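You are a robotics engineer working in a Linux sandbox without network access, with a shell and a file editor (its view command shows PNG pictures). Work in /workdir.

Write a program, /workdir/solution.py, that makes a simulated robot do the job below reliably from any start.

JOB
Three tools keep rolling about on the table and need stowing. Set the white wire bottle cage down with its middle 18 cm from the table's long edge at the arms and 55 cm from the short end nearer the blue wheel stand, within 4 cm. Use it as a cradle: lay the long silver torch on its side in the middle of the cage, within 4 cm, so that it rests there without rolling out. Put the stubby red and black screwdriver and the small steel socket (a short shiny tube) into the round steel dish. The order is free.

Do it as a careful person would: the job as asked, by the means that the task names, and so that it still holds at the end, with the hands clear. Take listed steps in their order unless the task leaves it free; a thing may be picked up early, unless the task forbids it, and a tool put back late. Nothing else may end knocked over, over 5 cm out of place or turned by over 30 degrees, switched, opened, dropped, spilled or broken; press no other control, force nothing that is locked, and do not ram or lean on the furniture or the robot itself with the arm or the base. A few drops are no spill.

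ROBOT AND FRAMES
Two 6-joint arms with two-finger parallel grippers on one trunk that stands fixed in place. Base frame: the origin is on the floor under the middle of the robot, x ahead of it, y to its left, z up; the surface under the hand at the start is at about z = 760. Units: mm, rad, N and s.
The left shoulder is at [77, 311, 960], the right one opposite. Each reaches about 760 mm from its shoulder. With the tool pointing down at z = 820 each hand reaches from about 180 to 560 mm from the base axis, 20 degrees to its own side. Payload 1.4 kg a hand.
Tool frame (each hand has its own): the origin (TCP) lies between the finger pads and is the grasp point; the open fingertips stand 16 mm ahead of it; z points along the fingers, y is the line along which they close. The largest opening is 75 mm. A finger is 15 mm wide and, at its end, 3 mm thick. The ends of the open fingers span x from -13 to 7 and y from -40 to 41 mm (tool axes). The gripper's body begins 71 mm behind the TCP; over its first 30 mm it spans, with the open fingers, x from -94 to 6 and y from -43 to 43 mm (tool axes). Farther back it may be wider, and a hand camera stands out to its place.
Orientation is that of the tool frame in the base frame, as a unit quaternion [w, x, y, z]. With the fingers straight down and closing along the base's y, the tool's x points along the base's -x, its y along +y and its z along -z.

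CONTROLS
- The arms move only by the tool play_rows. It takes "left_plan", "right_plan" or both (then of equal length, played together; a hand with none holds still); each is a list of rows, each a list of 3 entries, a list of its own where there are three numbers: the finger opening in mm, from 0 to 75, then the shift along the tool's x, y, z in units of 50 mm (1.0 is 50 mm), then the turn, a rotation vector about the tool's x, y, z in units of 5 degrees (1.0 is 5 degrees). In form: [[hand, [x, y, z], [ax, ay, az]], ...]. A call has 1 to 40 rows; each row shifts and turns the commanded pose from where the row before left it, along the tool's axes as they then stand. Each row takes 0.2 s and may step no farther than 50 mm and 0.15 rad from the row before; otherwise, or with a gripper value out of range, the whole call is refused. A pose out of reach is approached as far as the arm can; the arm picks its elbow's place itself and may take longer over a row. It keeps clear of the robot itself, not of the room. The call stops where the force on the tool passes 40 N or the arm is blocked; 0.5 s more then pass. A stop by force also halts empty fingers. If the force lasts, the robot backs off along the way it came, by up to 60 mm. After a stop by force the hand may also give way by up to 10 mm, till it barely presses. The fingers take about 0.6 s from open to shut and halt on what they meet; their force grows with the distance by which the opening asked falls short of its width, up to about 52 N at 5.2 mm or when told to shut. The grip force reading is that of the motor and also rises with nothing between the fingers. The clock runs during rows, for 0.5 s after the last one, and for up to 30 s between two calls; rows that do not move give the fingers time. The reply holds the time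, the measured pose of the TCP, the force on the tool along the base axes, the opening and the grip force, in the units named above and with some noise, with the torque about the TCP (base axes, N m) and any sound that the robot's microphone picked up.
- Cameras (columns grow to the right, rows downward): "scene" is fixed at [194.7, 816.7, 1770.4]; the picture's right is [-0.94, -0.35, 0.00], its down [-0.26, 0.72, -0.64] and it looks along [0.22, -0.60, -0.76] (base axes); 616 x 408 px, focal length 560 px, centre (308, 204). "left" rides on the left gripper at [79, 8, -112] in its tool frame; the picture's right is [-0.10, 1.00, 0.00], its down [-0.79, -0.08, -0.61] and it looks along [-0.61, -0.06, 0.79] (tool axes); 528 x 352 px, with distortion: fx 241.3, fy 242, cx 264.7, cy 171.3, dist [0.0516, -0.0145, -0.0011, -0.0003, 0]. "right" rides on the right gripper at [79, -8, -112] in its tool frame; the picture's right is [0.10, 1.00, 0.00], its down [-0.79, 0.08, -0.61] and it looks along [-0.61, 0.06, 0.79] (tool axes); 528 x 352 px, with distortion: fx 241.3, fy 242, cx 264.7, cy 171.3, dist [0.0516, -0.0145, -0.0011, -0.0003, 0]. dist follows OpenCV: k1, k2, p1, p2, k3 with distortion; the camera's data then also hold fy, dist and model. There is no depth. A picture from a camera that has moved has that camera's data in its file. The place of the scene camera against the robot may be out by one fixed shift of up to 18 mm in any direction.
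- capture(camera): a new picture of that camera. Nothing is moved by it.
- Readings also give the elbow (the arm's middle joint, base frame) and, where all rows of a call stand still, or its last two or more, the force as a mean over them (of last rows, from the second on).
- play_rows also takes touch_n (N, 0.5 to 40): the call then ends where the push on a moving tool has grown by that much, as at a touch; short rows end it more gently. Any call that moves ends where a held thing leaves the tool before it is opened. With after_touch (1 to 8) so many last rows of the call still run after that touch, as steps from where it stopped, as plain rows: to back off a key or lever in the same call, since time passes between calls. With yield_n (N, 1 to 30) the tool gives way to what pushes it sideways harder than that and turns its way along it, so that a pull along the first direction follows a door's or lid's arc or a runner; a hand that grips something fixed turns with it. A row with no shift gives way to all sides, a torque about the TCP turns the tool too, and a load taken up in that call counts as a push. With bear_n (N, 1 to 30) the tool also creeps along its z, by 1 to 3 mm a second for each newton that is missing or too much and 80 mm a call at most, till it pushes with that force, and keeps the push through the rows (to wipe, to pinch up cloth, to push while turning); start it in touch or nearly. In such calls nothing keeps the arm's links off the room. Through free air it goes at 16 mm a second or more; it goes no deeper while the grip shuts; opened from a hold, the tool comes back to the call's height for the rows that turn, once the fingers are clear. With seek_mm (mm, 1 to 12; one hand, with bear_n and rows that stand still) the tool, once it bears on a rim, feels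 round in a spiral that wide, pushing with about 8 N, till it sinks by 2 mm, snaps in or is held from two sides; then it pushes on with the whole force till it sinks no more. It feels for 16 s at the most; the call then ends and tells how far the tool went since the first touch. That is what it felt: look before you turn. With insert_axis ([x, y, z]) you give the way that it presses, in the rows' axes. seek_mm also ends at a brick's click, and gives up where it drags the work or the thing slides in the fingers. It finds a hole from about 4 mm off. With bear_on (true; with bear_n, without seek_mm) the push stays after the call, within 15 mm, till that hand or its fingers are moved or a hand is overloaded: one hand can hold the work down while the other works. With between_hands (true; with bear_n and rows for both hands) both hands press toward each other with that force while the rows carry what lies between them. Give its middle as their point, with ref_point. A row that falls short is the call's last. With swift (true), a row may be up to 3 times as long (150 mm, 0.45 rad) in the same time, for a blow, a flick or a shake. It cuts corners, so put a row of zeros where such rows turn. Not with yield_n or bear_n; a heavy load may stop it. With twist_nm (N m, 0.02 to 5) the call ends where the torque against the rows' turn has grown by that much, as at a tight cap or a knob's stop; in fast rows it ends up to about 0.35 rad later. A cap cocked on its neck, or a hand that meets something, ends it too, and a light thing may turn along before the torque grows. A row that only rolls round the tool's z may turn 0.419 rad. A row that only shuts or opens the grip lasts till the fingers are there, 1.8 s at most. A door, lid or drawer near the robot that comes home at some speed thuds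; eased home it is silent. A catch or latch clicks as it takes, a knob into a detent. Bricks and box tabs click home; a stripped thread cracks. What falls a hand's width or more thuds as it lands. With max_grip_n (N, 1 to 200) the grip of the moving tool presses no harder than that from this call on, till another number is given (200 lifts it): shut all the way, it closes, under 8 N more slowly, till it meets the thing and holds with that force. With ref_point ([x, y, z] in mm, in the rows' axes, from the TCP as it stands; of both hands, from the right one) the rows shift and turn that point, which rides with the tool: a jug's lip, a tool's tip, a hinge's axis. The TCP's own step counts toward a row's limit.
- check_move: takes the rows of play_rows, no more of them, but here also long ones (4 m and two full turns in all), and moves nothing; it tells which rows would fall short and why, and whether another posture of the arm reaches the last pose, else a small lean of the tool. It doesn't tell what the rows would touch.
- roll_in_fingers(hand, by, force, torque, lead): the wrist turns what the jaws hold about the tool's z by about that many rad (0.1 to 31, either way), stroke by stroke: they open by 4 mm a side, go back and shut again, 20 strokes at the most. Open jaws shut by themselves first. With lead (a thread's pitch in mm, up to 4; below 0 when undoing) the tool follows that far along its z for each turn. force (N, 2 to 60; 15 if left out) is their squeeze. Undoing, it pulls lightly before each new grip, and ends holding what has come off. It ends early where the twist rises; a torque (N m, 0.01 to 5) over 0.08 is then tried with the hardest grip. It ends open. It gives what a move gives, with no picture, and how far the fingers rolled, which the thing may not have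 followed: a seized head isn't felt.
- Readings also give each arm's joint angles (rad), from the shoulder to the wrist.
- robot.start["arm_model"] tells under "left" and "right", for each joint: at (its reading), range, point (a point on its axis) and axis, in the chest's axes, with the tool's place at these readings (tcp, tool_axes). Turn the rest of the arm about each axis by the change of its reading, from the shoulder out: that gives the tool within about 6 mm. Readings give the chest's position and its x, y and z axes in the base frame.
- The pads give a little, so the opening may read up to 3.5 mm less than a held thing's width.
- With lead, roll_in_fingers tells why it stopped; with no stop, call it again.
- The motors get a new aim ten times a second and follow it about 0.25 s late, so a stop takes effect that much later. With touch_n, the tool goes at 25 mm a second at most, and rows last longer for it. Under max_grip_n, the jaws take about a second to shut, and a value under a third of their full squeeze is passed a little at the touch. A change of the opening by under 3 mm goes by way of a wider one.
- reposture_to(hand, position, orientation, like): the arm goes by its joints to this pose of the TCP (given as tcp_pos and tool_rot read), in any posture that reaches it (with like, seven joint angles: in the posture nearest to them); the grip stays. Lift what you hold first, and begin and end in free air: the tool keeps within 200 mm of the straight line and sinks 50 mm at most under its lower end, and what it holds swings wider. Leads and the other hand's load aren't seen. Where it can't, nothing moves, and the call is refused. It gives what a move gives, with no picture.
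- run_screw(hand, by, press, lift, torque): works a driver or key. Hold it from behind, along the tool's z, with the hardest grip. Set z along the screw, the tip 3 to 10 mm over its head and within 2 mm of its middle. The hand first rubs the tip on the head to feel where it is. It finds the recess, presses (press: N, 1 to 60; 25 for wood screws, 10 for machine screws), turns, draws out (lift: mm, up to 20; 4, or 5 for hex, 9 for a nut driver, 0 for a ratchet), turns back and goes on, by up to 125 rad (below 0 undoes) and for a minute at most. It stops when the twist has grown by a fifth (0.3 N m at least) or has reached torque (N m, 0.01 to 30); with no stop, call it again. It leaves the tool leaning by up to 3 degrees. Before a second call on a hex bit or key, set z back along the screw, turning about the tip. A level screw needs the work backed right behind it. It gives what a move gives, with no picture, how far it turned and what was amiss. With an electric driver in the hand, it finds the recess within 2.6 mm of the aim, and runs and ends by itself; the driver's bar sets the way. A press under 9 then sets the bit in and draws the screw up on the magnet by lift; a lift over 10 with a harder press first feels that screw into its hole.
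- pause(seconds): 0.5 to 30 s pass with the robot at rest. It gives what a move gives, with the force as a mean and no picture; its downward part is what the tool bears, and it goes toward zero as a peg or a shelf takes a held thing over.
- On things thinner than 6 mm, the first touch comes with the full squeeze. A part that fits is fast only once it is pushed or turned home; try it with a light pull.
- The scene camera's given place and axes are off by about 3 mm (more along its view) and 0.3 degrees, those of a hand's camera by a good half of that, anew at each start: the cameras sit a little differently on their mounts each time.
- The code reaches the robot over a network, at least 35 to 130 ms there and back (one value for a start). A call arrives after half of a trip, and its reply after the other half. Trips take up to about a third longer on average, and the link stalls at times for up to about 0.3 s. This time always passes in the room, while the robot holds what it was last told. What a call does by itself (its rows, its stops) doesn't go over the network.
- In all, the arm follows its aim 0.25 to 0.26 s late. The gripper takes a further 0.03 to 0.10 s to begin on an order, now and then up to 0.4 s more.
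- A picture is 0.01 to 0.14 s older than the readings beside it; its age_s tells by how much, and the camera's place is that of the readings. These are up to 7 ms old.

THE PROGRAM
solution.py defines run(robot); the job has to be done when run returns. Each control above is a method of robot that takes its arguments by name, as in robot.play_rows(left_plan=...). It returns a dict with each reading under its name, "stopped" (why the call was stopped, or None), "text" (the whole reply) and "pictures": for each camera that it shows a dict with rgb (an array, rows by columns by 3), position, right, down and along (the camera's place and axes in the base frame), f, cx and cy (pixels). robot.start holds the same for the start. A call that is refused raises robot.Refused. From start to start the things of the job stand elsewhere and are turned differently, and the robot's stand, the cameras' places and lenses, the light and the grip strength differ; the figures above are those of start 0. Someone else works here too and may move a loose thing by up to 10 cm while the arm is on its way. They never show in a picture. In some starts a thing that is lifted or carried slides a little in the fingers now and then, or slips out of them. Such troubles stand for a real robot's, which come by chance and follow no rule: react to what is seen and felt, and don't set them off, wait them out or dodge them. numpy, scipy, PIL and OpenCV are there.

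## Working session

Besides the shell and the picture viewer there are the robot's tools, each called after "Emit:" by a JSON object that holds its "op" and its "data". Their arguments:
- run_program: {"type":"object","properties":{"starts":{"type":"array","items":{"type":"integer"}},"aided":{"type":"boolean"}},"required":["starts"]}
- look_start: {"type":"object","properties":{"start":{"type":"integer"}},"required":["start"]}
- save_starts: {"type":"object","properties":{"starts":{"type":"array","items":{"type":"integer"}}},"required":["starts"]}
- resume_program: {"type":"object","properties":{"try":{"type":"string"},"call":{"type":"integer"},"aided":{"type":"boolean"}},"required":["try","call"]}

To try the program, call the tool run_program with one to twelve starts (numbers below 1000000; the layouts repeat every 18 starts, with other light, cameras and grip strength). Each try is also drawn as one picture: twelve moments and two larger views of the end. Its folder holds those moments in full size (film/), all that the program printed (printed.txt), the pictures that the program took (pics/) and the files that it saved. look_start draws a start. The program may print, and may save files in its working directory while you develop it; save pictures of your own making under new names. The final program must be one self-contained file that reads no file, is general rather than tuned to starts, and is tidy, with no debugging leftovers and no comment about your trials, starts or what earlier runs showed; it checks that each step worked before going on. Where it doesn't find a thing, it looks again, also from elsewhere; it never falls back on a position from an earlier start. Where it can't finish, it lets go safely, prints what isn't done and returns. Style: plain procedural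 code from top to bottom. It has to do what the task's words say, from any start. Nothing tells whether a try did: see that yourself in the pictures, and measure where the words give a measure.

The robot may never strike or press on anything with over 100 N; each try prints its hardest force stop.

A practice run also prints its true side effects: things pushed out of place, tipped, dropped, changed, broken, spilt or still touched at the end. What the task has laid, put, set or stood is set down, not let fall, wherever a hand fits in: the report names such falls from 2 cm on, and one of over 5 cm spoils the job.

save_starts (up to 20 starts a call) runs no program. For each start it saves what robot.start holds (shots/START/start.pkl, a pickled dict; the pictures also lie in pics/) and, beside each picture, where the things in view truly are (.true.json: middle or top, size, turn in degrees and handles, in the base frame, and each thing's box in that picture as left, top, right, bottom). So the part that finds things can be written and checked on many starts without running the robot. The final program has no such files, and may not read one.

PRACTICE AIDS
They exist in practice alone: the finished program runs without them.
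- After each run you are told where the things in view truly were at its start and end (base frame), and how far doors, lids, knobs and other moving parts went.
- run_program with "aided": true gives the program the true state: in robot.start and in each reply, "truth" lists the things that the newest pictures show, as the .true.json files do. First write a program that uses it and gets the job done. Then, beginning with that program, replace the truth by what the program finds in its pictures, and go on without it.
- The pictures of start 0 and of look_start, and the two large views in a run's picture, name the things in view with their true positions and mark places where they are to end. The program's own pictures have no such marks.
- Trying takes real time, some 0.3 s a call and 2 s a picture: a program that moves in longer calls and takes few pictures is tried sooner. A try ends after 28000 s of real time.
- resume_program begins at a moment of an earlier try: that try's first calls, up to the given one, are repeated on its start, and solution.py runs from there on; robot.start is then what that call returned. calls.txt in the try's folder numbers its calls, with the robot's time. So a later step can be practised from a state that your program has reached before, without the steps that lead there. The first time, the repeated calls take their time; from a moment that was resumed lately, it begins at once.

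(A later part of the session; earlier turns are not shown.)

```bash
cd /workdir; cat src/h_move.py src/i_see.py
```

```text
# ---------------------------------------------------------------- moving

FRICTION = np.array([0.004, 0.008, 0.006, 0.006, 0.003, 0.005])


class Mishap(Exception):
    """A step has not gone as planned."""


def pose_gap(a, b):
    return np.linalg.norm(a[0] - b[0]), np.linalg.norm(rotvec(a[1].T @ b[1]))


def between(a, b, share):
    return a[0] + share * (b[0] - a[0]), a[1] @ turn(rotvec(a[1].T @ b[1]), share)


def capped(vector, length):
    return vector * min(1, length / (np.linalg.norm(vector) + 1e-9))


def send(hand, path, lead=1.0):
    """Play rows through joint angles as the arm reads them; tells why the arm stopped, if it did.
    The soft arm trails its aim, so the aim keeps its present lead, within bounds, and a joint that
    turns back is driven through its friction."""
    start, slack, aims = read_joints(hand), STATE["slack"][hand], [STATE["aim"][hand]]
    now = forward(hand, start, READ_ROOT[hand])
    ahead = capped(aims[0][0] - now[0], 16 * lead), turn(capped(rotvec(aims[0][1] @ now[1].T), 0.06 * lead), 1.0)
    taken = np.zeros(6)
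    for before, q in zip([start] + list(path), path):
        taken = np.where(np.abs(q - before) > 0.002, np.sign(q - before) * FRICTION - slack, taken)
        pose = forward(hand, q + taken, READ_ROOT[hand])
        last, aim = aims[-1], (pose[0] + ahead[0], ahead[1] @ pose[1])
        count = int(np.max(np.divide(pose_gap(last, aim), [48, 0.145]))) + 1
        aims += [between(last, aim, k / count) for k in range(1, count + 1)]
    steps = [compose(inverse(a), b) for a, b in zip(aims, aims[1:])]
    rows = [[float(STATE["opening"][hand]), (shift / 50).tolist(), (np.degrees(rotvec(rot)) / 5).tolist()]
            for shift, rot in steps]
    for first in range(0, len(rows), 40):
        try:
            STATE["reading"] = STATE["robot"].play_rows(**{hand + "_plan": rows[first:first + 40]})
        except STATE["robot"].Refused as refusal:
            raise Mishap(f"a move was refused: {refusal}")
        if STATE["reading"]["stopped"]:
            STATE["aim"][hand], STATE["slack"][hand] = read_pose(hand), np.zeros(6)
            return STATE["reading"]["stopped"]
        STATE["aim"][hand] = aims[min(first + 40, len(rows))]
    STATE["slack"][hand] = np.clip(slack + taken + path[-1] - read_joints(hand), -FRICTION, FRICTION)
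    return None


def glide(hand, tool, step=20.0):
    """Move the tool in a straight line."""
    start = tool_pose(hand)
    shift, angle = pose_gap(start, tool)
    count = int(max(shift / step, angle / 0.08)) + 1
    path = [solve_joints(hand, between(start, tool, k / count)) for k in range(1, count + 1)]
    if any(q is None for q in path):
        raise Mishap("a pose is out of reach")
    return send(hand, [as_read(hand, q) for q in path])


def reach(hand, tool, step=20.0):
    """Move straight to a pose and take up what friction leaves of the way; tells how far off the tool stays."""
    for _ in range(4):
        stop = glide(hand, tool, step)
        shift, angle = pose_gap(tool_pose(hand), tool)
        if stop or (shift < 1.6 and angle < 0.016):
            break
    return shift


def set_fingers(hand, opening):
    if opening != STATE["opening"][hand]:
        STATE["opening"][hand] = opening
        send(hand, [read_joints(hand)] * 2)


def joint_path(hand, start, end, bow, step):
    """Joint angles from start to end, bowed out in the middle and eased at both ends."""
    count = 2
    while True:
        time = np.arange(count + 1) / count
        share = time - 0.5 * np.sin(2 * np.pi * time) / (2 * np.pi)
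        path = start + np.outer(share, end - start) + np.outer(np.sin(np.pi * time), bow)
        poses = [forward(hand, q) for q in path]
        shift, angle = np.max([pose_gap(a, b) for a, b in zip(poses, poses[1:])], axis=0)
        excess = max(shift / step, angle / (step * 0.0033))
        if excess <= 1:
            return path
        count = int(count * excess) + 1


def route(hand, end, load):
    """A path to the joint angles that keeps clear of everything, or that comes no nearer than its ends."""
    start, rival = true_joints(hand), arm_tree(other(hand), true_joints(other(hand)))
    points = scenery(known_things(load and load["name"]))
    tree, opening = cKDTree(points), max(finger_gap(hand), STATE["opening"][hand])

    def room(q):
        found = np.r_[gaps(hand, q, opening, points, rival), 100 * joint_room(hand, q)]
        return np.r_[found, load_gaps(load["name"], compose(forward(hand, q), load["grip"]), tree)] if load else found

    wanted = [20, 14, 15, 20, 3, 22, 14, 12] if load else [80, 25, 20, 30, 3]
    needed = np.minimum(wanted, np.minimum(room(start), room(end)) - 2)
    chance = np.random.default_rng(0)
    lifts = [np.array([0, -a, b * a, (1 - b) * a, 0, 0]) for a in (0, 0.05, 0.1, 0.16, 0.24, 0.35) for b in (0, 0.6, -0.6)]
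    bows = lifts[2:] + [lifts[k % len(lifts)] + chance.normal(0, 0.05 + k / 400, 6) for k in range(200)]
    for bow in bows:
        path = joint_path(hand, start, end, bow, 26.0 if load else 36.0)
        if all((room(q) >= needed).all() for q in path[1:-1]):
            return path[1:]
    raise Mishap("no clear way")


def travel(hand, end, load=None):
    """Go through free air to the given joint angles."""
    if end is None:
        raise Mishap("a pose is out of reach")
    if not load:
        STATE["opening"][hand] = 75.0
    stop = send(hand, [as_read(hand, q) for q in route(hand, end, load)])
    if stop:
        raise Mishap(f"stopped on the way: {stop}")


def park(hand):
    if np.abs(true_joints(hand) - PARKED).max() > 0.2:
        travel(hand, PARKED)


def vantage(points, near=None, shun=(), distances=(220.0, 280.0, 360.0)):
    """The hand and the joint angles for a good look at some points, from another side than the shunned
    places. With near, a hand and its joint angles, that hand looks from a like posture."""
    load, middle, options = STATE["load"], points.mean(0), []
    for hand in [near[0]] if near else SIDE:
        mount, like = STATE["mount"][hand], near[1] if near else true_joints(hand)
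        eye = {**STATE["lens"][hand], "pose": mount}
        free = masked(eye, own_solids(finger_gap(hand) if load else 75.0) + load_solids((np.zeros(3), np.eye(3))))
        radial = heading(middle - READ_ROOT[hand][0])
        turns = [turn(Z, radial + swing) @ turn(Y, lean) @ DOWN
                 for swing in np.radians(np.arange(-100, 101, 20)) for lean in np.radians(np.arange(-40, 31, 10))]
        for rot in turns + [forward(hand, like)[1]]:
            for sight in ([0, -0.35, 1], [0, -0.15, 1], [-0.55, -0.35, 1], [0.55, -0.35, 1]):
                way = rot @ mount[1] @ unit(np.array(sight))
                for distance in distances:
                    tool = middle - distance * way - rot @ mount[0], rot
                    q = solve_joints(hand, tool)
                    if joint_room(hand, q) > 0.12:
                        seen = sample(free, project(eye, carry(inverse(tool), points))[None]).mean()
                        alike = sum(max(way @ unit(middle - place) - 0.8, 0) for place in shun)
                        options.append((6 * (1 - seen) + 3 * (np.arccos(-way[2]) - 0.35) ** 2 + distance / 150
                                        + 0.4 * abs(sight[0]) + (0.7 if near else 0.2) * np.abs(q - like).max()
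                                        + 15 * alike, hand, q))
    cloud = scenery(STATE["things"])
    for _, hand, q in sorted(options, key=lambda option: option[0]):
        if (gaps(hand, q, 75.0, cloud, PARKED_ARM[other(hand)]) > [60, 25, 20, 30]).all():
            if not load or (load_gaps(load["name"], compose(forward(hand, q), load["grip"]), cKDTree(cloud)) > 20).all():
                return hand, q
    raise Mishap("no place to look from")


# ---------------------------------------------------------------- what a picture shows

def local_mean(image, weight, sigma):
    """Weighted mean round each pixel; where the weight is wanting it tends to the mean of the whole."""
    def spread(layer):
        small = blur(cv2.resize(layer, None, fx=0.25, fy=0.25, interpolation=cv2.INTER_AREA), sigma / 4)
        return cv2.resize(small + 0.05 * small.mean(), layer.shape[::-1])
    return spread(image * weight) / (spread(weight) + 1e-9)


def mean_by_level(image, weight, level):
    """Weighted mean over the pixels of like brightness, since overexposed wood loses its colour."""
    sums, counts = [blur(np.bincount(level.ravel(), w.ravel(), 256), 2).ravel() for w in (image * weight, weight)]
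    return ((sums + 3 * sums.sum() / counts.sum()) / (counts + 3))[level].astype(np.float32)


def add_cues(view):
    """How grey, red and black each pixel is against the wood round it, and the direction of edges."""
    smooth = blur(view["rgb"].astype(np.float32), 0.7)
    colour, level = np.log(smooth + 15), smooth.mean(2).astype(int)
    light, warm, red = colour.mean(2), colour[..., 0] - colour[..., 2], colour[..., 0] - colour[..., 1]
    rows, columns = view["shape"]
    spots = on_table(view["pose"], rays(view, np.mgrid[0:columns:4, 0:rows:4].T))
    table = (inside_table(spots) > 3) & (np.linalg.norm(spots - view["pose"][0][:2], axis=1) < 1500)
    table = view["free"] * cv2.resize(table.reshape(-1, (columns + 3) // 4).astype(np.float32), (columns, rows)) + 1e-6
    wood = table * (light > np.percentile(light[table > table.max() / 2], 80) - 0.7)
    cool = np.median(warm[wood > wood.max() / 2]) - warm
    wood *= np.exp(-(cool / 0.05) ** 2 * (smooth[..., 0] < 252))
    for _ in range(2):
        cool = mean_by_level(warm, wood, level) - warm
        cool -= local_mean(cool, wood, 40)
        dark = local_mean(light, wood, 30) - light
        wood = table * np.exp(-(cool / 0.04) ** 2 - (dark / 0.35) ** 2)
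    grey = np.maximum(cool / 0.12, (-dark - 0.06) / 0.1 * (smooth.min(2) > 240))
    black = (dark - 0.4) / 0.6
    red = (red - local_mean(red, wood, 60) - 0.15) / 0.3 * (colour[..., 1] - colour[..., 2] < 0.35)
    both = np.dstack([light, 2.5 * warm])
    gx, gy = cv2.Scharr(both, -1, 1, 0) / 32, cv2.Scharr(both, -1, 0, 1) / 32
    xx, xy, yy = [blur(layer.sum(2), 0.6) for layer in (gx * gx, gx * gy, gy * gy)]
    strength = xx + yy + 6 * local_mean(np.minimum(xx + yy, 0.03 ** 2), wood, 30) + 0.01 ** 2
    view["edge"] = np.dstack([xx - yy, 2 * xy]) / strength[..., None]
    view["paint"] = np.dstack([grey, black, red, blur((xx + yy) / strength, 1.0)]).clip(0, 1).astype(np.float32)


# ---------------------------------------------------------------- how the things look
#
# A look is a table of probes. Each has a point, a direction, an offset across that direction as the
# camera sees it, two normals of which one must face the camera, and weights for an edge running in
# that direction and for grey, black, red and edges of any kind.

EDGE, GREY, BLACK, RED, BUSY = np.eye(5)


def probes(points, directions, weights, offset=0.0, normals=(0 * Z, 0 * Z)):
    count = len(points)
    columns = [points, directions, np.reshape(offset, (-1, 1)), *normals, np.array(weights) / count]
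    return np.hstack([np.broadcast_to(column, (count, np.shape(column)[-1])) for column in columns])


def band(name, start, end, weights, across, beyond=0.0):
    """Probes on both sides of a stretch of a round thing, at a share of its radius."""
    along = np.linspace(start, end, int((end - start) / 7) + 2)
    radius = np.interp(along, *PROFILE[name].T) * across + beyond
    return probes(np.outer(np.tile(along, 2), X), X, weights, np.r_[radius, -radius])


def coat(name, start, end, weights):
    """Probes on the side of a stretch of a round thing that faces the camera."""
    along, out = np.linspace(start, end, int((end - start) / 8) + 2), np.roll(circle(1.0, 8), 1, axis=1)
    points = np.vstack([x * X + 0.8 * np.interp(x, *PROFILE[name].T) * out for x in along])
    return probes(points, X, 2 * weights, 0.0, (np.tile(out, (len(along), 1)),) * 2)


def ring(along, radius, weights, face=0.0, count=16):
    """Probes round a round thing; face tells which way an end there looks."""
    out = np.roll(circle(1.0, count), 1, axis=1)
    return probes(along * X + radius * out, np.cross(X, out), weights, 0.0, (out, face * X + 1e-3 * out))


def cage_look():
    points, directions = cage_wires(7.0)
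    high = np.interp(points[:, 2], [6, 20], [0.4, 1.2])[:, None]
    return [probes(points, directions, high * weights, offset) for weights, offset in (
        (GREY - 0.5 * BLACK, 0.0), (0.6 * EDGE, WIRE), (0.6 * EDGE, -WIRE),
        (-0.3 * (GREY + EDGE + BLACK), 7.5), (-0.3 * (GREY + EDGE + BLACK), -7.5))]


def dish_look():
    out = circle(1.0, 48)
    inner_wall = (DISH_RIM_RADIUS - DISH_FLOOR_RADIUS) * Z - (DISH_RIM - DISH_FLOOR) * out
    return [probes(DISH_RIM_RADIUS * out + DISH_RIM * Z, np.cross(Z, out), EDGE),
            probes(DISH_FLOOR_RADIUS * out + DISH_FLOOR * Z, np.cross(Z, out), EDGE, 0.0, (inner_wall,) * 2)]


def torch_look():
    switch = np.array([[x, y, 15.0] for x in (4, 7.5, 11) for y in (3, 6)])
    switch_ends = np.array([[x, y, 15.0] for x in (-1, 17) for y in (2, 4.5, 7)])
    return [band("torch", -78, 22, 0.65 * EDGE, 1.0), band("torch", 28, 79, 0.35 * EDGE, 1.0),
            ring(-81, 14.0, 0.3 * EDGE, -1), ring(81.5, 21.5, 0.5 * EDGE, 1), probes(switch, X, 0.2 * BLACK),
            probes(switch_ends, Y, 0.1 * EDGE), *[ring(x, 22.0, 0.12 * EDGE) for x in (53, 59, 65.5)],
            band("torch", 30, 76, 0.45 * (GREY - BLACK), 0.3), band("torch", 42, 76, 0.2 * GREY, 0.8),
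            band("torch", -74, -10, 0.15 * GREY - 0.3 * BLACK, 0.3), band("torch", -74, 78, -0.9 * GREY, 1.0, 4.0)]


def screwdriver_look():
    return [band("screwdriver", -36, 4, 0.5 * EDGE, 1.0), band("screwdriver", 12, 44, 0.5 * EDGE, 1.0),
            ring(-37, 17.0, EDGE), ring(-5, 12.5, 0.6 * EDGE), ring(6.5, 12.0, 0.3 * EDGE, 1),
            coat("screwdriver", -43, -39, 0.4 * RED), coat("screwdriver", -2, 4, 0.3 * RED),
            coat("screwdriver", -31, -12, 0.15 * BLACK - 0.4 * RED), band("screwdriver", 14, 30, 0.2 * GREY, 0.0)]


def socket_look():
    around = np.roll(circle(17.0, 16), 1, axis=1) + 10 * X
    return [ring(14, 9.0, 0.5 * EDGE, 1, 20), ring(14, 6.8, 0.4 * EDGE, 1, 20), ring(-14, 9.0, 0.8 * EDGE, -1),
            band("socket", -11, 11, 0.35 * EDGE, 1.0), band("socket", 13, 14, 0.1 * GREY + 0.15 * BLACK, 0.5),
            band("socket", -10, -3, -0.3 * BLACK, 0.4), probes(around, X, -0.3 * (BUSY + GREY))]


LOOKS = {name: np.vstack(parts).astype(np.float32) for name, parts in (
    ("dish", dish_look()), ("screwdriver", screwdriver_look()), ("torch", torch_look()),
    ("cage", cage_look()), ("socket", socket_look()))}


def fit(view, look, places, turns):
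    """For many poses, how well a look fits the picture (about 1 at best), and what share of it is in view."""
    eye = np.einsum("nj,njk->nk", view["pose"][0] - places, turns).astype(np.float32)
    to_camera = (turns.transpose(0, 2, 1) @ view["pose"][1]).astype(np.float32)
    sight = look[:, 0:3] - eye[:, None]
    across = np.cross(look[:, 3:6], sight)
    across /= np.sqrt(np.einsum("nmk,nmk->nm", across, across))[..., None] + 1e-6
    pixels = pixels_of(view, (sight + look[:, 6:7] * across) @ to_camera)
    nx, ny = np.moveaxis(across @ to_camera[..., :2], -1, 0)
    cosine, sine = np.moveaxis(sample(view["edge"], pixels), -1, 0)
    edge = (cosine * (nx * nx - ny * ny) + 2 * sine * nx * ny) / (nx * nx + ny * ny + 1e-6)
    value = edge * look[:, 13] + np.einsum("nmk,mk->nm", sample(view["paint"], pixels), look[:, 14:])
    facing = np.minimum(*[np.einsum("nmk,mk->nm", sight, look[:, k:k + 3]) for k in (7, 10)]) <= 0
    seen, weight = sample(view["free"], pixels) * facing, look[:, 13:].clip(0).sum(1)
    share = seen @ weight / (facing @ weight)
    return (value * seen).sum(1) / (facing @ weight) / (0.75 * share + 0.25), share


def moved(pose, moves, pivot):
    """Poses shifted, and turned about a pivot, by rows of six numbers."""
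    turns = Rotation.from_rotvec(moves[:, 3:]).as_matrix()
    return pivot + moves[:, :3] + turns @ (pose[0] - pivot), turns @ pose[1]


def joint_fit(views, name, places, turns):
    """The fit over several views, each counted by how much it shows, and the largest share in view."""
    fits, shares = np.array([fit(view, LOOKS[name], places, turns) for view in views]).transpose(1, 0, 2)
    weights = shares.mean(1) + 1e-6
    return weights @ fits / weights.sum(), shares.max(0)


def refine(views, name, pose, freedom, pivot, stiffness=0.0):
    """The best fitting pose nearby, as (fit, share in view, pose). The rows of freedom are the usual
    sizes of the ways in which the pose may differ; stiffness is the price of using them."""
    chance, size = np.random.default_rng(0), len(freedom)
    middle, spread = np.zeros(size), np.eye(size)
    for _ in range(3 + 2 * size):
        tried = middle + np.vstack([np.zeros(size), chance.normal(size=(20 * size, size))]) @ spread
        fits, shares = joint_fit(views, name, *moved(pose, tried @ freedom, pivot))
        best = np.argsort(stiffness * (tried ** 2).sum(1) - fits)[:4 * size]
        middle = tried[best[0]]
        spread = np.linalg.cholesky(0.7 * np.cov(tried[best].T) + 0.12 * spread.T @ spread).T
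    places, turns = moved(pose, middle[None] @ freedom, pivot)
    return fits[best[0]], shares[best[0]], (places[0], turns[0])


def softened(view, sigma):
    return {**view, **{key: blur(view[key], sigma / 2 if view["camera"] == "scene" else sigma) for key in ("edge", "paint")}}


def is_round(name, pose):
    return name == "dish" or name == "socket" and stands_upright(pose)


def sliding(name, pose, size):
    """The freedom of a thing that lies on something level."""
    return np.diag([size, size, 0, 0, 0, size / 50])[[0, 1] if is_round(name, pose) else [0, 1, 5]]


def search(view, name, spots, rest):
    """The best few fits of a thing at rest near any of these spots, as from refine."""
    rough, home = softened(view, 2.3), resting(name, 0, 0, 0, rest)
    places = np.c_[spots, home[0][2] + floor_at(name, spots)]
    if len(places):
        sight = view["pose"][0] - places
        places = places[(sample(cv2.dilate(view["free"], disc(10)), project(view, places)[None])[0] > 0.5)
                        & (sight[:, 2] > 0.4 * np.linalg.norm(sight, axis=1))]
    if len(places) == 0:
        return []
    look = LOOKS[name][::len(LOOKS[name]) // 90 * 2 + 1]
    turns = [turn(Z, yaw) @ home[1] for yaw in np.radians([0] if is_round(name, home) else np.arange(0, 360, 12))]
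    fits = np.array([fit(rough, look, places, np.broadcast_to(rot, (len(places), 3, 3)))[0] for rot in turns])
    found = []
    for _ in range(3 if rest else 5):
        k, at = np.unravel_index(fits.argmax(), fits.shape)
        found.append(refine([view], name, (places[at], turns[k]), sliding(name, home, 3.0), places[at]))
        alike = np.array([pose_gap((0, rot), (0, turns[k]))[1] < 0.5 for rot in turns])
        fits[np.ix_(alike, np.linalg.norm(places - places[at], axis=1) < 14)] = -1
    return found
```

```bash
cd /workdir; cat src/j_track.py src/k_jobs.py
```

```text
# ---------------------------------------------------------------- keeping track of the things

NEW_FIT = {"dish": 0.5, "screwdriver": 0.5, "torch": 0.44, "cage": 0.25, "socket": 0.44}
KNOWN_FIT = {"dish": 0.42, "screwdriver": 0.45, "torch": 0.33, "cage": 0.16, "socket": 0.3}
SEARCH_STEP = {"dish": 5.0, "screwdriver": 7.0, "torch": 8.0, "cage": 7.0, "socket": 3.5}
WORK_ZONE = np.array([[100.0, 0.0], [1200.0, 340.0]])
NEARBY = 135.0


def share_in_view(view, name, pose):
    return fit(view, LOOKS[name], pose[0][None], pose[1][None])[1][0]


def sightings(view, name, middle, radius):
    """Fits of a thing within a radius, in each way that it may rest."""
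    step = SEARCH_STEP[name]
    grid = np.stack(np.meshgrid(*[np.arange(low, high, step) for low, high in WORK_ZONE.T]), -1).reshape(-1, 2)
    spots = table_point(grid[:, :1], grid[:, 1:])
    spots = spots[np.linalg.norm(spots - middle[:2], axis=1) < radius]
    return [(score - 0.03 * (rest > 0), share, pose) for rest in range(len(RESTS[name]))
            for score, share, pose in search(view, name, spots, rest)]


def track(view, name, everywhere):
    """Look for a thing in a view, where it was and round about; tells whether it is seen.
    A thing is trusted as far as it has fitted so far, and only a better fit elsewhere overrules that."""
    known, trust = STATE["things"].get(name), STATE["trust"].get(name, 0.0)
    expected, bar, seen = share_in_view(view, name, known) if known else 0.0, NEW_FIT[name], False
    if expected > 0.33:
        score, share, pose = refine([view], name, known, sliding(name, known, 3.0 if trust else 5.0), known[0], 0.006)
        if score > KNOWN_FIT[name] * (0.8 if floor_at(name, known[0]) else 1.0):
            detail = view["matrix"][0, 0] / np.linalg.norm(known[0] - view["pose"][0])
            STATE["things"][name] = between(known, pose, min(0.8 * share * detail ** 2, 1.0) if trust else 1.0)
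            STATE["trust"][name] = ((trust or score) + score) / 2
            bar, seen = max(bar, score + 0.08), True
    if expected < 0.5:
        bar = max(bar, trust + 0.05)
    if everywhere or expected > 0.5 or not (trust or seen):
        radius = np.inf if everywhere or not (trust or seen) else NEARBY
        for score, share, pose in sightings(view, name, known[0] if known else Z, radius):
            if score > bar and share > 0.85 - 0.25 * (score > bar + 0.1 and view["camera"] != "scene"):
                STATE["things"][name], STATE["trust"][name], bar, seen = pose, score, score, True
    return seen


def renew_grip(views):
    """Measure how the held thing sits, since it may have turned or slid in the fingers."""
    load = STATE["load"]
    name, tool = load["name"], tool_pose(load["hand"])
    pose, axes, loose = compose(tool, load["grip"]), tool[1].T, 0.06 if name == "cage" else 0.012
    views = [{**view, "free": view["clear"]} for view in views]
    freedom = np.block([[axes * [[2.0], [1.0], [2.0]], np.zeros((3, 3))], [np.zeros((3, 3)), axes * [[loose], [0.06], [loose]]]])
    moves = np.random.default_rng(0).normal(size=(900, 6)) * [2.5, 1, 2.5, 3.5, 5, 3.5] @ freedom
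    places, turns = moved(pose, moves, tool[0])
    best = joint_fit([softened(view, 4.0) for view in views], name, places, turns)[0].argsort()[-4:]
    fits = [refine(views, name, start, freedom, tool[0], 0.004) for start in [pose, *zip(places[best], turns[best])]]
    score, share, pose = max(fits, key=lambda found: found[0] - 0.12 * pose_gap(found[2], pose)[1] - 0.02 * (found is not fits[0]))
    if score > KNOWN_FIT[name] and share > 0.25:
        load["grip"] = compose(inverse(tool), pose)
    return score, share


def observe(*cameras, everywhere=False):
    """Take pictures and renew what is known of the things; tells which of them were seen."""
    views, load, seen = [look(camera) for camera in cameras], STATE["load"], []
    for view in views:
        add_cues(view)
    if load and len(views) > 1:
        renew_grip(views)
    for view in views:
        view["free"] = view["clear"] * masked(view, load_solids())
        for name in LOOKS:
            if not (load and load["name"] == name) and track(view, name, everywhere):
                seen.append(name)
                if name in PROFILE:
                    view["free"] = view["free"] * masked(view, slices(name, STATE["things"][name]))
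    return seen


def inspect(points, everywhere=False, **wishes):
    """Look at some points with a hand camera; tells which things were seen."""
    hand, q = vantage(points, **wishes)
    park(other(hand))
    travel(hand, q, STATE["load"])
    return observe(hand, everywhere=everywhere)


def patch_of_table(place, radius):
    return np.r_[place[:2], TABLE_Z + 15] + np.vstack([circle(radius, 12), circle(radius / 2, 6)])


def work_patches():
    return [patch_of_table(table_point(from_end, 130), 130) for from_end in (340, 560, 780, 980)]


def find(name):
    """Look for a thing till it is seen: round its last place, then all over, each time from a new side."""
    last, shun = STATE["things"].get(name), []
    patches = [patch_of_table(last[0], radius) for radius in (70, 130)] if last else []
    for patch in patches + 2 * work_patches():
        if name in inspect(patch, shun=shun, distances=(260.0, 320.0, 400.0)) or name in observe("scene"):
            return
        shun.append(STATE["views"][-1]["pose"][0])
    raise Mishap(f"the {name} is nowhere to be seen")


# ---------------------------------------------------------------- the steps of the job

MOST_TRIES = 5
LAST_LOOK = {"cage": 60.0, "torch": 50.0, "screwdriver": 42.0, "socket": 42.0}


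def choose_pick(name, aside):
    """The best way to grasp a thing for its goal or, failing that or if asked to, for a spare place."""
    pose, picks, others = STATE["things"][name], pick_options(name), scenery(known_things(name))
    for spare in [True] if aside else [False, True]:
        goals = spare_goals(name, pose) if spare else goals_of(name, pose)
        move = best_move(picks, goals, others)
        if move:
            return {**move[1], "goals": goals, "spare": spare}
    raise Mishap(f"no way to move the {name}")


def confirm_pick(pick):
    """Look once more and fit the grasp to what is seen; tells whether it still holds good."""
    name, hand = pick["name"], pick["hand"]
    before = STATE["things"][name]
    if name not in observe(hand):
        STATE["trust"][name] = 0.0
        return False
    pose = STATE["things"][name]
    tool = compose(pose, compose(inverse(before), pick["tool"]))
    if is_round(name, pose):
        tool = shifted(pick["tool"], pose[0] - before[0])
    shift, angle = pose_gap(tool, pick["tool"])
    if shift > 15 or angle > 0.2 or posture_cost(hand, tool, HOVER[name] / 2) == np.inf:
        return False
    pick["tool"] = tool
    crowding, pick["opening"] = best_opening(pick, tool, pose, scenery(known_things(name)))
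    return crowding < np.inf


def find_with_holder(name):
    for thing in (HOLDER.get(name, name), name):
        if not STATE["trust"].get(thing):
            find(thing)


def line_up(name, aside):
    """Bring a hand close before a thing, looking and planning anew till the plan fits what is seen."""
    for _ in range(4):
        find_with_holder(name)
        pick = choose_pick(name, aside)
        hand = pick["hand"]
        park(other(hand))
        travel(hand, solve_joints(hand, backed_off(pick["tool"], STAND_OFF)))
        if confirm_pick(pick):
            STATE["opening"][hand] = pick["opening"]
            reach(hand, backed_off(pick["tool"], LAST_LOOK[name]))
            if confirm_pick(pick):
                return pick
            withdraw(hand)
    raise Mishap(f"could not line up with the {name}")


def holding(hand):
    return STATE["opening"][hand] == 0 and finger_gap(hand) > 1.2


def check_hold(pick):
    if not holding(pick["hand"]):
        raise Mishap(f"the {pick['name']} slipped out")


def close_in(hand, tool):
    """Go slowly to a pose where something may be in the way; tells how far the tool stays short of it."""
    if glide(hand, tool, 7.0):
        return np.inf
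    short = pose_gap(tool_pose(hand), tool)[0]
    return short if short > 14 else reach(hand, tool)


def take(pick):
    name, hand, tool = pick["name"], pick["hand"], pick["tool"]
    STATE["opening"][hand] = pick["opening"]
    reach(hand, backed_off(tool, LAST_LOOK[name] - 10))
    if close_in(hand, tool) > 4.5:
        raise Mishap(f"a finger met something on the way to the {name}")
    set_fingers(hand, pick["width"] + 5)
    set_fingers(hand, 0.0)
    if not holding(hand) or abs(finger_gap(hand) - pick["width"]) > 6:
        raise Mishap(f"the fingers did not close on the {name}")
    STATE["load"] = pick
    del STATE["things"][name]
    others = cKDTree(scenery(STATE["things"]))
    for rise in HOVER[name] * np.array([0.5, 0.8, 1.1]):
        if load_gaps(name, compose(shifted(tool, rise * Z), pick["grip"]), others)[1] > 16:
            break
    glide(hand, shifted(tool, rise * Z), 10.0)
    check_hold(pick)
    observe(hand, "scene")


def way_in(pick, tool, height):
    """The pose from which a thing is lowered; the torch's tail has to pass the cage's toe hook."""
    past = 10 * STATE["things"]["cage"][1][:, 0] if pick["name"] == "torch" and not pick["spare"] else 0
    return shifted(tool, height * Z + past)


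def choose_place(pick):
    """Where and how to set the held thing down: at its goal or, failing that, at a spare place."""
    pick["tool"] = tool_pose(pick["hand"])
    name, pose, others = pick["name"], compose(pick["tool"], pick["grip"]), scenery(STATE["things"])
    if pick["spare"] or name == "cage":
        tree = cKDTree(others)
        goals = [(cost, goal) for cost, goal in pick["goals"] if load_gaps(name, goal, tree)[1] > 5]
    else:
        goals = goals_of(name, pose)
    place = best_place(pick, goals, others)
    if not place:
        pick.update(spare=True, goals=spare_goals(name, pose))
        place = best_place(pick, pick["goals"], others)
    if not place:
        raise Mishap(f"no way to set the {name} down")
    return place[1:]


def see_holder(pick):
    """Make sure that the cage or the dish is seen where the held thing is to go."""
    hand, holder = pick["hand"], HOLDER.get(pick["name"])
    if holder in observe(hand, "scene") or not holder or pick["spare"]:
        return
    shun = []
    for radius in (80, 130, 130):
        if holder in inspect(patch_of_table(STATE["things"][holder][0], radius), near=(hand, true_joints(hand)), shun=shun):
            return
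        shun.append(STATE["views"][-1]["pose"][0])
    raise Mishap(f"the {holder} is not where it was")


def bring(pick):
    """Carry the held thing over its goal, looking there at the goal and at how the thing is held."""
    hand, seen_for = pick["hand"], None
    for _ in range(5):
        tool, opening = choose_place(pick)
        hover = way_in(pick, tool, HOVER[pick["name"]])
        if pose_gap(hover, tool_pose(hand))[0] > 25 or pose_gap(hover, tool_pose(hand))[1] > 0.3:
            travel(hand, solve_joints(hand, hover), pick)
        check_hold(pick)
        if seen_for and pose_gap(tool, seen_for)[0] < 25 and pose_gap(tool, seen_for)[1] < 0.3:
            return tool, opening
        see_holder(pick)
        seen_for = tool
    raise Mishap(f"could not line up with the goal of the {pick['name']}")


def set_down(pick, tool, opening):
    hand = pick["hand"]
    for height in (HOVER[pick["name"]], 18.0):
        reach(hand, way_in(pick, tool, height), 12.0)
        check_hold(pick)
    if close_in(hand, shifted(tool, -1.5 * Z)) > 11:
        reach(hand, way_in(pick, tool, HOVER[pick["name"]]), 12.0)
        raise Mishap(f"the {pick['name']} met something on its way down")
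    check_hold(pick)
    let_go(hand, opening)


def let_go(hand, opening):
    """Stop pressing, open the fingers and draw them back."""
    load = STATE["load"]
    send(hand, [read_joints(hand)], lead=0.3)
    if load:
        name, STATE["load"] = load["name"], None
        STATE["things"][name] = settled(name, compose(tool_pose(hand), load["grip"]))
        STATE["trust"].update({name: 0.0, HOLDER.get(name, name): 0.0})
    set_fingers(hand, opening)
    withdraw(hand)
    observe(hand)


def withdraw(hand):
    """Back the open fingers away from whatever is between them."""
    tool = tool_pose(hand)
    for distance, step in ((45.0, 10.0), (STAND_OFF, 20.0)):
        if joint_room(hand, solve_joints(hand, backed_off(tool, distance))) > 0:
            glide(hand, backed_off(tool, distance), step)
    set_fingers(hand, 75.0)


def stow(name, aside=False):
    pick = line_up(name, aside)
    take(pick)
    set_down(pick, *bring(pick))
    find_with_holder(name)


def put_aside(load):
    """Set what is held down at a spare place or, failing that, lower it where it is."""
    hand = load["hand"]
    for _ in range(2):
        load.update(spare=True, goals=spare_goals(load["name"], compose(tool_pose(hand), load["grip"])))
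        if not holding(hand) or attempt(lambda: set_down(load, *bring(load))):
            return
    if holding(hand):
        height = carry(compose(tool_pose(hand), load["grip"]), SKIN[load["name"]])[:, 2].min() - TABLE_Z
        attempt(lambda: glide(hand, shifted(tool_pose(hand), -height * Z), 7.0))


def recover():
    """After a mishap, set down what is still held and get the hands clear."""
    if STATE["load"]:
        put_aside(STATE["load"])
    for hand in SIDE:
        if STATE["opening"][hand] < 75 or tool_pose(hand)[0][2] < TABLE_Z + 70:
            attempt(lambda: let_go(hand, min(max(STATE["opening"][hand], finger_gap(hand) + 18), 75.0)))


def attempt(step):
    """Do a step and tell whether it went as planned."""
    try:
        step()
    except Mishap as mishap:
        print(f"Trouble: {mishap}.")
        return False
    return True


def cage_miss():
    return np.linalg.norm(STATE["things"]["cage"][0][:2] - cage_goal())


def torch_in_cage():
    if "torch" not in STATE["things"] or "cage" not in STATE["things"]:
        return False
    place, rot = compose(inverse(STATE["things"]["cage"]), STATE["things"]["torch"])
    return np.linalg.norm(place[:2]) < 37 and abs(place[1]) < 18 and abs(rot[0, 0]) > 0.92


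def is_done(name):
    if not STATE["trust"].get(name):
        return False
    if name == "cage":
        return STATE["things"]["cage"][1][2, 2] > 0.97 and cage_miss() < (36 if torch_in_cage() else 27)
    if name == "torch":
        return is_done("cage") and torch_in_cage()
    return in_dish(STATE["things"][name][0])


def cage_suits_torch():
    """Whether laying the torch in now is no worse than turning the cage first."""
    move = torch_move(STATE["things"]["cage"], pick_options("torch"))
    cost = move[0] if move else 20.0
    return cost < SECOND_MOVE or cost < SECOND_MOVE + min([cost for cost, _ in cage_goals()] + [np.inf])


def advance(name, tries):
    """Take one step toward having a thing in its place."""
    find_with_holder(name)
    if is_done(name):
        return
    if name == "cage" and torch_in_cage():
        stow("torch", aside=True)
    elif name == "torch" and tries <= 3 and not cage_suits_torch():
        stow("cage")
    else:
        stow(name)


def begin(robot):
    STATE.update(robot=robot, reading=robot.start, views=[], links=[], mount={}, lens={}, things={}, trust={}, load=None,
                 errors={hand: ARM_USUAL for hand in SIDE}, offset={hand: np.zeros(6) for hand in SIDE},
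                 opening={hand: 75.0 for hand in SIDE}, slack={hand: np.zeros(6) for hand in SIDE})
    TRUE_ROOT.update(READ_ROOT)
    STATE["aim"] = {hand: read_pose(hand) for hand in SIDE}
    scene = make_view("scene", robot.start["pictures"]["scene"])
    STATE["table"] = find_corners(scene)[0]
    lay_grain(scene)
    STATE["views"].append(scene)
    adjust()
    for hand in SIDE:
        calibrate_with(make_view(hand, robot.start["pictures"][hand]))


def survey():
    for hand in SIDE:
        park(hand)
    observe("scene", everywhere=True)
    for patch in work_patches():
        inspect(patch, True, distances=(320.0, 400.0))
    STATE["table"] = find_corners(STATE["views"][0])[0]


def look_over():
    """Take nothing for granted, and look at the dish and the cage with what is in them."""
    STATE["trust"].clear()
    for holder in ("dish", "cage"):
        if holder in STATE["things"]:
            inspect(patch_of_table(STATE["things"][holder][0], 85))


def pending(tries):
    return [name for name in tries
            if not is_done(name) and tries[name] < MOST_TRIES and (name != "torch" or is_done("cage"))]


def run(robot):
    begin(robot)
    attempt(survey)
    tries = {"screwdriver": 0, "socket": 0, "cage": 0, "torch": 0}
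    while pending(tries):
        while pending(tries):
            name = min(pending(tries), key=tries.get)
            tries[name] += 1
            if not attempt(lambda: advance(name, tries[name])):
                recover()
        attempt(look_over)
        for name in LOOKS:
            if not STATE["trust"].get(name):
                attempt(lambda: find(name))
        for hand in SIDE:
            attempt(lambda: park(hand))
        observe("scene")
    for name in tries:
        if not is_done(name):
            print(f"Not done: the {name} is not seen in its place.")
```

```bash
cd /workdir; cat devsrc/log.py devsrc/nolie.py notes.sh pics.py build.sh
```

```text
import pickle, time, traceback, copy
LOG, NOTES = [], []
_run, _observe, _renew, _choose_pick, _choose_place, _close_in = run, observe, renew_grip, choose_pick, choose_place, close_in
_NAMES = {'cage': 'bottle cage', 'torch': 'torch', 'screwdriver': 'stubby screwdriver', 'socket': '13 mm socket', 'dish': 'steel parts dish'}
def note(*a):
    LOG.append(("note", " ".join(str(x) for x in a)))
    open("notes.txt", "a").write("%d t=%.0f " % (len(LOG) - 1, STATE["reading"]["t"]) + LOG[-1][1] + "\n")
def _err(name, pose):
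    t = {t["name"]: t for t in STATE.get("truth") or []}.get(_NAMES[name])
    if not t: return ""
    c = carry(pose, {"cage": 34 * Z, "dish": 21 * Z}.get(name, 0 * Z)); up = pose[1][2, 0 if name == "socket" else 2]
    tilt = np.degrees(np.arcsin(abs(pose[1][2, 0])) if name in ("torch", "screwdriver") else np.arccos(min(abs(up), 1)))
    return " e%s y%.0f tilt %.0f/%.0f" % ((c - t["centre"]).round().astype(int), 0 if is_round(name, pose) else (np.degrees(heading(pose[1][:, 0])) - t["yaw"] + 180) % 360 - 180, tilt, t["tilt"])
def observe(*cameras, everywhere=False):
    t0 = time.process_time(); before = dict(STATE["things"]); seen = _observe(*cameras, everywhere=everywhere)
    note("see", "+".join(cameras), "%.0fs" % (time.process_time() - t0), *["| %s %.2f%s%s" % (n[:4], STATE["trust"][n], _err(n, STATE["things"][n]), " MOVED %.0f %s" % (pose_gap(before[n], STATE["things"][n])[0], STATE["things"][n][0].round()) if n in before and pose_gap(before[n], STATE["things"][n])[0] > 10 else "") for n in LOOKS if n in seen],
         "| lost", [n for n in LOOKS if not STATE["trust"].get(n)])
    return seen
def renew_grip(view):
    load = STATE["load"]; old = load["grip"]; r = _renew(view); tool = tool_pose(load["hand"])
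    note("  grip", load["name"], np.round(r, 2), "tcp moved", (inverse(load["grip"])[0] - inverse(old)[0]).round(), "rot", np.degrees(rotvec(load["grip"][1] @ old[1].T)).round(), _err(load["name"], compose(tool, load["grip"])), "gap", finger_gap(load["hand"]))
    return r
def _lean(t): return round(np.degrees(np.arccos(-t[1][2, 2]))), round(np.degrees(np.arcsin(t[1][2, 1])))
def choose_pick(name, aside):
    p = _choose_pick(name, aside); note("PICK", name, p["hand"], "at", inverse(p["grip"])[0].round(), "lean", _lean(p["tool"]), "cost %.1f" % p["cost"], "open", p["opening"], "SPARE" * p["spare"]); return p
def choose_place(pick):
    t, o = _choose_place(pick); note("PLACE", t[0].round(), "lean", _lean(t), "open", o, "SPARE" * pick["spare"]); return t, o
def close_in(hand, tool):
    r = _close_in(hand, tool); note("close_in short %.1f" % r, (tool_pose(hand)[0] - tool[0]).round(1), "F", STATE["reading"][hand + "_contact_force"]); return r
class Mishap(Exception):
    def __init__(self, text):
        super().__init__(text); note("MISHAP", text)
class _Spy:
    def __init__(self, robot):
        self.robot, self.start, self.Refused = robot, robot.start, robot.Refused
    def capture(self, **kw):
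        r = self.robot.capture(**kw)
        STATE["truth"] = (STATE.get("truth") or []) * (LOG[-1][0] == "capture") + (r.get("truth") or [])
        LOG.append(("capture", kw["camera"], dict(r), {k: v for k, v in STATE["reading"].items() if k not in ("pictures", "truth")},
                    STATE["load"] and {k: v for k, v in STATE["load"].items() if k != "goals"}, dict(STATE["things"]), dict(STATE["trust"])))
        return r
    def __getattr__(self, name):
        def call(**kw):
            r = getattr(self.robot, name)(**kw)
            LOG.append((name, kw, {k: v for k, v in r.items() if k != "pictures"}))
            if r.get("stopped"): note("STOP", r["stopped"])
            return r
        return call
def run(robot):
    np.set_printoptions(precision=1, suppress=True, linewidth=170)
    LOG.append(("start", dict(robot.start)))
    try:
        _run(_Spy(robot))
    except Exception:
        print(traceback.format_exc()[-900:])
    finally:
        pickle.dump(LOG, open("log.pkl", "wb"))

_sightings = sightings
def sightings(view, name, middle, radius):
    return [f for f in _sightings(view, name, middle, radius) if name != "socket" or stands_upright(f[2])]
#!/bin/bash
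# notes.sh RUN [grep pattern]
cut -c1-250 runs/$1/notes.txt | sed 's/| lost \[\]//; s/ tilt 0\/0//g; s/ y-\?0 / /g; s/\. / /g; s/  */ /g; s/\[ /[/g' | grep -E "${2:-.}"
"""pics.py RUN i j k...: logged captures with the beliefs after them drawn in"""
from t_det import *
def states(run):
    L=pickle.load(open(f'runs/{run}/log.pkl','rb')); return L
if __name__=='__main__':
    L=states(sys.argv[1]); want=[int(a) for a in sys.argv[2:]]; begin(Replay(L[0][1])); ims=[]
    caps=[i for i,e in enumerate(L) if e[0]=='capture']
    want=[max(c for c in caps if c<=w) for w in want]
    for n,i in enumerate(caps):
        if i>max(want): break
        e=L[i]; STATE['reading']=e[3]; STATE['load']=e[4]; v=make_view(e[1],e[2]['pictures'][e[1]])
        if e[1] in SIDE: calibrate_with(v)
        if i in want:
            im=np.ascontiguousarray(v['rgb'][:,:,::-1]); nxt=L[caps[min(n+1,len(caps)-1)]]
            for k,p in nxt[5].items(): draw(v,k,p,im,(255,0,255))
            ld=nxt[4] or e[4]
            if e[4]: draw(v,ld['name'],compose(tool_pose(ld['hand']),ld['grip']),im,(0,200,0))
            im=cv2.resize(im,(528,352)); cv2.putText(im,str(i),(5,20),0,0.7,(0,0,255),2); ims.append(im)
    montage(ims,'v/a.png',3 if len(ims)>4 else 2,1.0)
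#!/bin/bash
# build.sh [extra dev files...]
cd /workdir; cat src/*.py "$@" > solution.py; python -c "import ast;ast.parse(open('solution.py').read())"; wc -l solution.py
```

```bash
cd /workdir; ./notes.sh 014_start7 | head -70; cat runs/014_start7/printed.txt; ls runs/014_start7 runs/014_start21
```

```text
4 t=6 see scene 7s | dish 0.67 | scre 0.64 e[2 4 -2] y-1 tilt 6/0 | torc 0.46 e[0 3 -2] tilt 3/0 | cage 0.37 e[0 2 0] | sock 0.57 e[2 3 0] 
7 t=17 see left 3s | cage 0.41 e[0 2 0] 
10 t=22 see left 4s | dish 0.67 e[-1 4 0] | torc 0.50 e[1 2 -2] tilt 3/0 | cage 0.42 e[0 2 0] 
14 t=34 see right 5s | dish 0.74 e[0 4 0] | scre 0.71 e[3 4 -2] y-1 tilt 6/0 | torc 0.52 e[1 2 -2] tilt 3/0 | cage 0.32 e[0 2 0] | sock 0.59 e[2 3 0] 
17 t=41 see right 3s | scre 0.73 e[3 5 -2] y-1 tilt 6/0 | sock 0.58 e[2 3 0] 
18 t=41 PICK screwdriver left at [-29 -0 4.] lean (30, 0) cost 0.5 open 64.0 
22 t=57 see left 1s | dish 0.69 e[0 4 0] | scre 0.61 e[1 3 -2] y-1 tilt 6/0 | sock 0.59 e[1 4 0] 
28 t=61 see left 0s | dish 0.62 e[-1 4 0] 
35 t=76 see right 1s | scre 0.80 e[1 5 -2] y-1 tilt 6/0 | sock 0.62 e[1 3 0] 
36 t=76 PICK screwdriver left at [-29 -0 4.] lean (30, 0) cost 0.5 open 64.0 
40 t=91 see left 1s | dish 0.63 e[-1 4 0] | scre 0.65 e[0 3 -2] y-1 tilt 6/0 | sock 0.62 e[0 4 0] 
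46 t=95 see left 0s | dish 0.59 e[-1 4 0] 
53 t=111 see right 1s | scre 0.79 e[1 5 -2] y-1 tilt 6/0 | sock 0.63 e[0 4 0] 
54 t=111 PICK screwdriver left at [-29 -0 4.] lean (30, 0) cost 0.5 open 64.0 
58 t=125 see left 0s | dish 0.58 e[-1 4 0] | scre 0.66 e[0 4 -2] y-1 tilt 6/0 
64 t=129 see left 0s | dish 0.57 e[-2 4 0] 
71 t=144 see right 1s | scre 0.79 e[1 5 -2] y-1 tilt 6/0 | sock 0.63 e[0 4 0] 
72 t=144 PICK screwdriver left at [-29 -0 4.] lean (30, 0) cost 0.5 open 64.0 
76 t=158 see left 0s | dish 0.59 e[-2 4 0] | scre 0.66 e[0 4 -2] y-1 tilt 6/0 | sock 0.54 e[0 4 0] 
82 t=162 see left 0s | dish 0.57 e[-2 4 0] 
86 t=166 MISHAP could not line up with the screwdriver
87 t=166 PICK socket right at [7 1 -0.] lean (10, 0) cost 0.1 open 48.0 
91 t=181 see right 1s | dish 0.60 e[-1 3 0] | scre 0.70 e[2 5 -2] y-1 tilt 6/0 | sock 0.47 e[0 2 0] 
96 t=185 see right 0s | dish 0.61 e[-1 3 0] | sock 0.49 e[0 3 0] 
101 t=189 close_in short 0.8 [0.5 0.5 0.5] F [0.3, 0.2, 3.1]
107 t=193 grip socket [0.5 0.5] tcp moved [4 -0 1.] rot [6 2 -2.] e[2 2 -3] tilt 6/1 gap 18.2
108 t=193 see right+scene 2s | dish 0.65 e[-2 3 0] | scre 0.66 e[2 5 -2] y-1 tilt 6/0 | torc 0.49 e[1 2 -2] tilt 3/0 | cage 0.34 e[0 1 0] 
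109 t=193 PLACE [396 -148 798.] lean (10, 5) open 48.0 
113 t=197 grip socket [0.4 0.5] tcp moved [1 -1 -0.] rot [9 -5 -1.] e[4 2 -4] tilt 11/5 gap 17.5
114 t=197 see right+scene 1s | dish 0.65 e[-1 2 0] | scre 0.74 e[2 4 -2] y-1 tilt 6/0 | torc 0.48 e[1 2 -2] tilt 3/0 | cage 0.36 e[0 1 0] 
115 t=197 PLACE [416 -150 800.] lean (19, 14) open 48.0 
119 t=204 grip socket [0.4 0.4] tcp moved [2 -1 0.] rot [0 -0 0.] e[0 5 -5] tilt 2/15 gap 17.5
120 t=204 see right+scene 1s | dish 0.68 e[0 2 0] | torc 0.47 e[1 2 -2] tilt 3/0 | cage 0.36 e[0 1 0] 
121 t=204 PLACE [417 -151 802.] lean (19, 14) open 48.0 
133 t=214 close_in short 1.2 [-0.7 0.7 0.6] F [-2.5, -2.1, -0.3]
140 t=220 see right 1s | dish 0.86 e[0 2 0] | torc 0.49 e[1 2 -2] tilt 3/0 | sock 0.50 e[1 2 0] 
141 t=220 PICK cage left at [60 37 58.] lean (51, 9) cost 2.5 open 35.0 
145 t=240 see left 1s | torc 0.43 e[1 2 -2] tilt 3/0 | cage 0.41 e[1 1 0] 
151 t=245 see left 28s | cage 0.38 e[1 1 0] 
161 t=256 close_in short 7.4 [2.7 -4.4 5.4] F [-3.5, -0.3, 1.1]
162 t=256 MISHAP a finger met something on the way to the cage
169 t=263 see left 1s | dish 0.64 | cage 0.41 e[1 1 0] 
170 t=263 PICK screwdriver left at [-29 -0 4.] lean (30, 0) cost 0.5 open 64.0 
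173 t=271 see left 1s | dish 0.61 e[0 2 0] | scre 0.63 e[0 2 -2] y-2 tilt 6/0 | sock 0.42 e[1 1 0] 
179 t=277 see left 0s | dish 0.58 e[-1 2 0] 
186 t=295 see right 0s | scre 0.80 e[2 4 -2] y-1 tilt 6/0 
187 t=295 PICK screwdriver left at [-29 -0 4.] lean (30, 0) cost 0.5 open 64.0 
191 t=308 see left 1s | dish 0.57 e[-1 2 0] | scre 0.67 e[1 3 -2] y-1 tilt 6/0 | sock 0.37 e[1 1 0] 
197 t=314 see left 0s | dish 0.56 e[-1 3 0] 
204 t=332 see right 0s | scre 0.80 e[2 4 -2] y-1 tilt 6/0 
205 t=332 PICK screwdriver left at [-29 -0 4.] lean (30, 0) cost 0.5 open 64.0 
209 t=346 see left 1s | dish 0.56 e[-1 3 0] | scre 0.67 e[1 3 -2] y-2 tilt 6/0 | sock 0.35 e[1 1 0] 
215 t=354 see left 0s | dish 0.56 e[-1 2 0] 
222 t=372 see right 0s | scre 0.79 e[2 4 -2] y-1 tilt 6/0 
223 t=372 PICK screwdriver left at [-29 -0 4.] lean (30, 0) cost 0.5 open 64.0 
227 t=385 see left 1s | dish 0.56 e[-1 3 0] | scre 0.66 e[1 3 -2] y-2 tilt 6/0 | sock 0.31 e[1 1 0] 
232 t=390 see left 0s | dish 0.56 e[-1 3 0] 
236 t=395 MISHAP could not line up with the screwdriver
237 t=395 PICK cage left at [-53 39 45.] lean (29, -29) cost 2.7 open 35.0 
241 t=414 see left 1s | cage 0.45 e[1 0 0] | lost ['screwdriver']
247 t=419 see left 1s | cage 0.47 e[1 0 0] | lost ['screwdriver']
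257 t=430 close_in short 7.8 [-2 -7.3 -1.7] F [-3.1, 0.0, -1.3]
258 t=430 MISHAP a finger met something on the way to the cage
265 t=437 see left 1s | cage 0.47 e[1 -1 0] y-1 | lost ['screwdriver']
268 t=443 see left 1s | dish 0.63 e[-1 3 0] | scre 0.80 e[2 4 -2] y-1 tilt 6/0 | sock 0.39 e[1 1 0] 
269 t=443 PICK screwdriver left at [-29 -0 4.] lean (30, 0) cost 0.5 open 64.0 
272 t=454 see left 1s | dish 0.62 e[-1 2 0] | scre 0.64 e[1 3 -2] y-1 tilt 6/0 | sock 0.36 e[1 0 0] 
277 t=459 see left 0s | dish 0.59 e[-1 3 0] 
284 t=475 see right 0s | scre 0.80 e[2 5 -2] y-1 tilt 6/0 
285 t=475 PICK screwdriver left at [-29 -0 4.] lean (30, 0) cost 0.5 open 64.0 
Trouble: could not line up with the screwdriver.
Trouble: a finger met something on the way to the cage.
Trouble: could not line up with the screwdriver.
Trouble: a finger met something on the way to the cage.
Trouble: could not line up with the screwdriver.
Trouble: a finger met something on the way to the cage.
Trouble: could not line up with the screwdriver.
Trouble: a finger met something on the way to the cage.
Trouble: could not line up with the screwdriver.
Trouble: a finger met something on the way to the cage.
Not done: the screwdriver is not seen in its place.
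Not done: the cage is not seen in its place.
Not done: the torch is not seen in its place.
runs/014_start21:
calls.txt
film
film.png
notes.txt
pics
printed.txt
solution.py

runs/014_start7:
calls.txt
film
film.png
log.pkl
notes.txt
pics
printed.txt
solution.py
```

```bash
cd /workdir; ./notes.sh 014_start21 | tail -12; cat runs/014_start21/printed.txt; tail -5 runs/014_start21/calls.txt; dmesg 2>/dev/null | tail -5
```

```text
141 t=163 grip cage [0.5 0.8] tcp moved [-0 0 -1.] rot [0 -0 0.] e[1 0 -1] tilt 1/0 gap 3.7
142 t=163 see left+scene 2s | dish 0.74 e[1 1 0] | scre 0.65 e[-1 1 -2] y-1 tilt 6/0 | torc 0.54 e[1 -2 -2] y1 tilt 3/0 | sock 0.40 e[1 0 0] 
143 t=163 PLACE [519 -44 803.] lean (33, -14) open 35.0 
154 t=173 close_in short 1.6 [0.8 0.6 1.2] F [-2.0, 1.2, 0.7]
161 t=180 see left 1s | torc 0.54 e[1 -2 -2] tilt 3/0 | cage 0.63 e[1 0 0] 
162 t=180 PICK cage right at [-72 0 33.] lean (30, -4) cost 0.8 open 35.0 
166 t=206 see right 1s | dish 0.72 e[2 1 0] | scre 0.55 e[-1 1 -2] y-1 tilt 6/0 | cage 0.61 e[2 1 0] | sock 0.41 e[2 0 0] 
172 t=210 see right 1s | dish 0.69 e[2 1 0] | scre 0.50 e[0 1 -2] tilt 6/0 | cage 0.59 e[2 1 0] | sock 0.47 e[2 1 0] 
179 t=218 close_in short 0.5 [-0.1 0.2 -0.4] F [-10.6, -4.9, 1.1]
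185 t=221 grip cage [0.3 0.6] tcp moved [-0 3 -1.] rot [-0 -1 -0.] e[2 1 -1] tilt 2/2 gap 4.7
186 t=221 see right+scene 2s | dish 0.68 e[1 3 0] | scre 0.56 e[0 3 -2] y-2 tilt 6/0 | sock 0.40 e[2 0 0] 
187 t=221 PLACE [570 -87 792.] lean (30, -4) open 35.0 
138 221.2 s capture
139 221.5 s capture
140 225.5 s play_rows
141 225.5 s capture
142 225.8 s capture
```

```bash
cd /workdir; export OMP_NUM_THREADS=1; python pics.py 014_start7 22 28 151 247 2>&1 | tail -3; free -m
```

```text
               total        used        free      shared  buff/cache   available
Mem:            3984         390        3390          13         426        3594
Swap:              0           0           0
```

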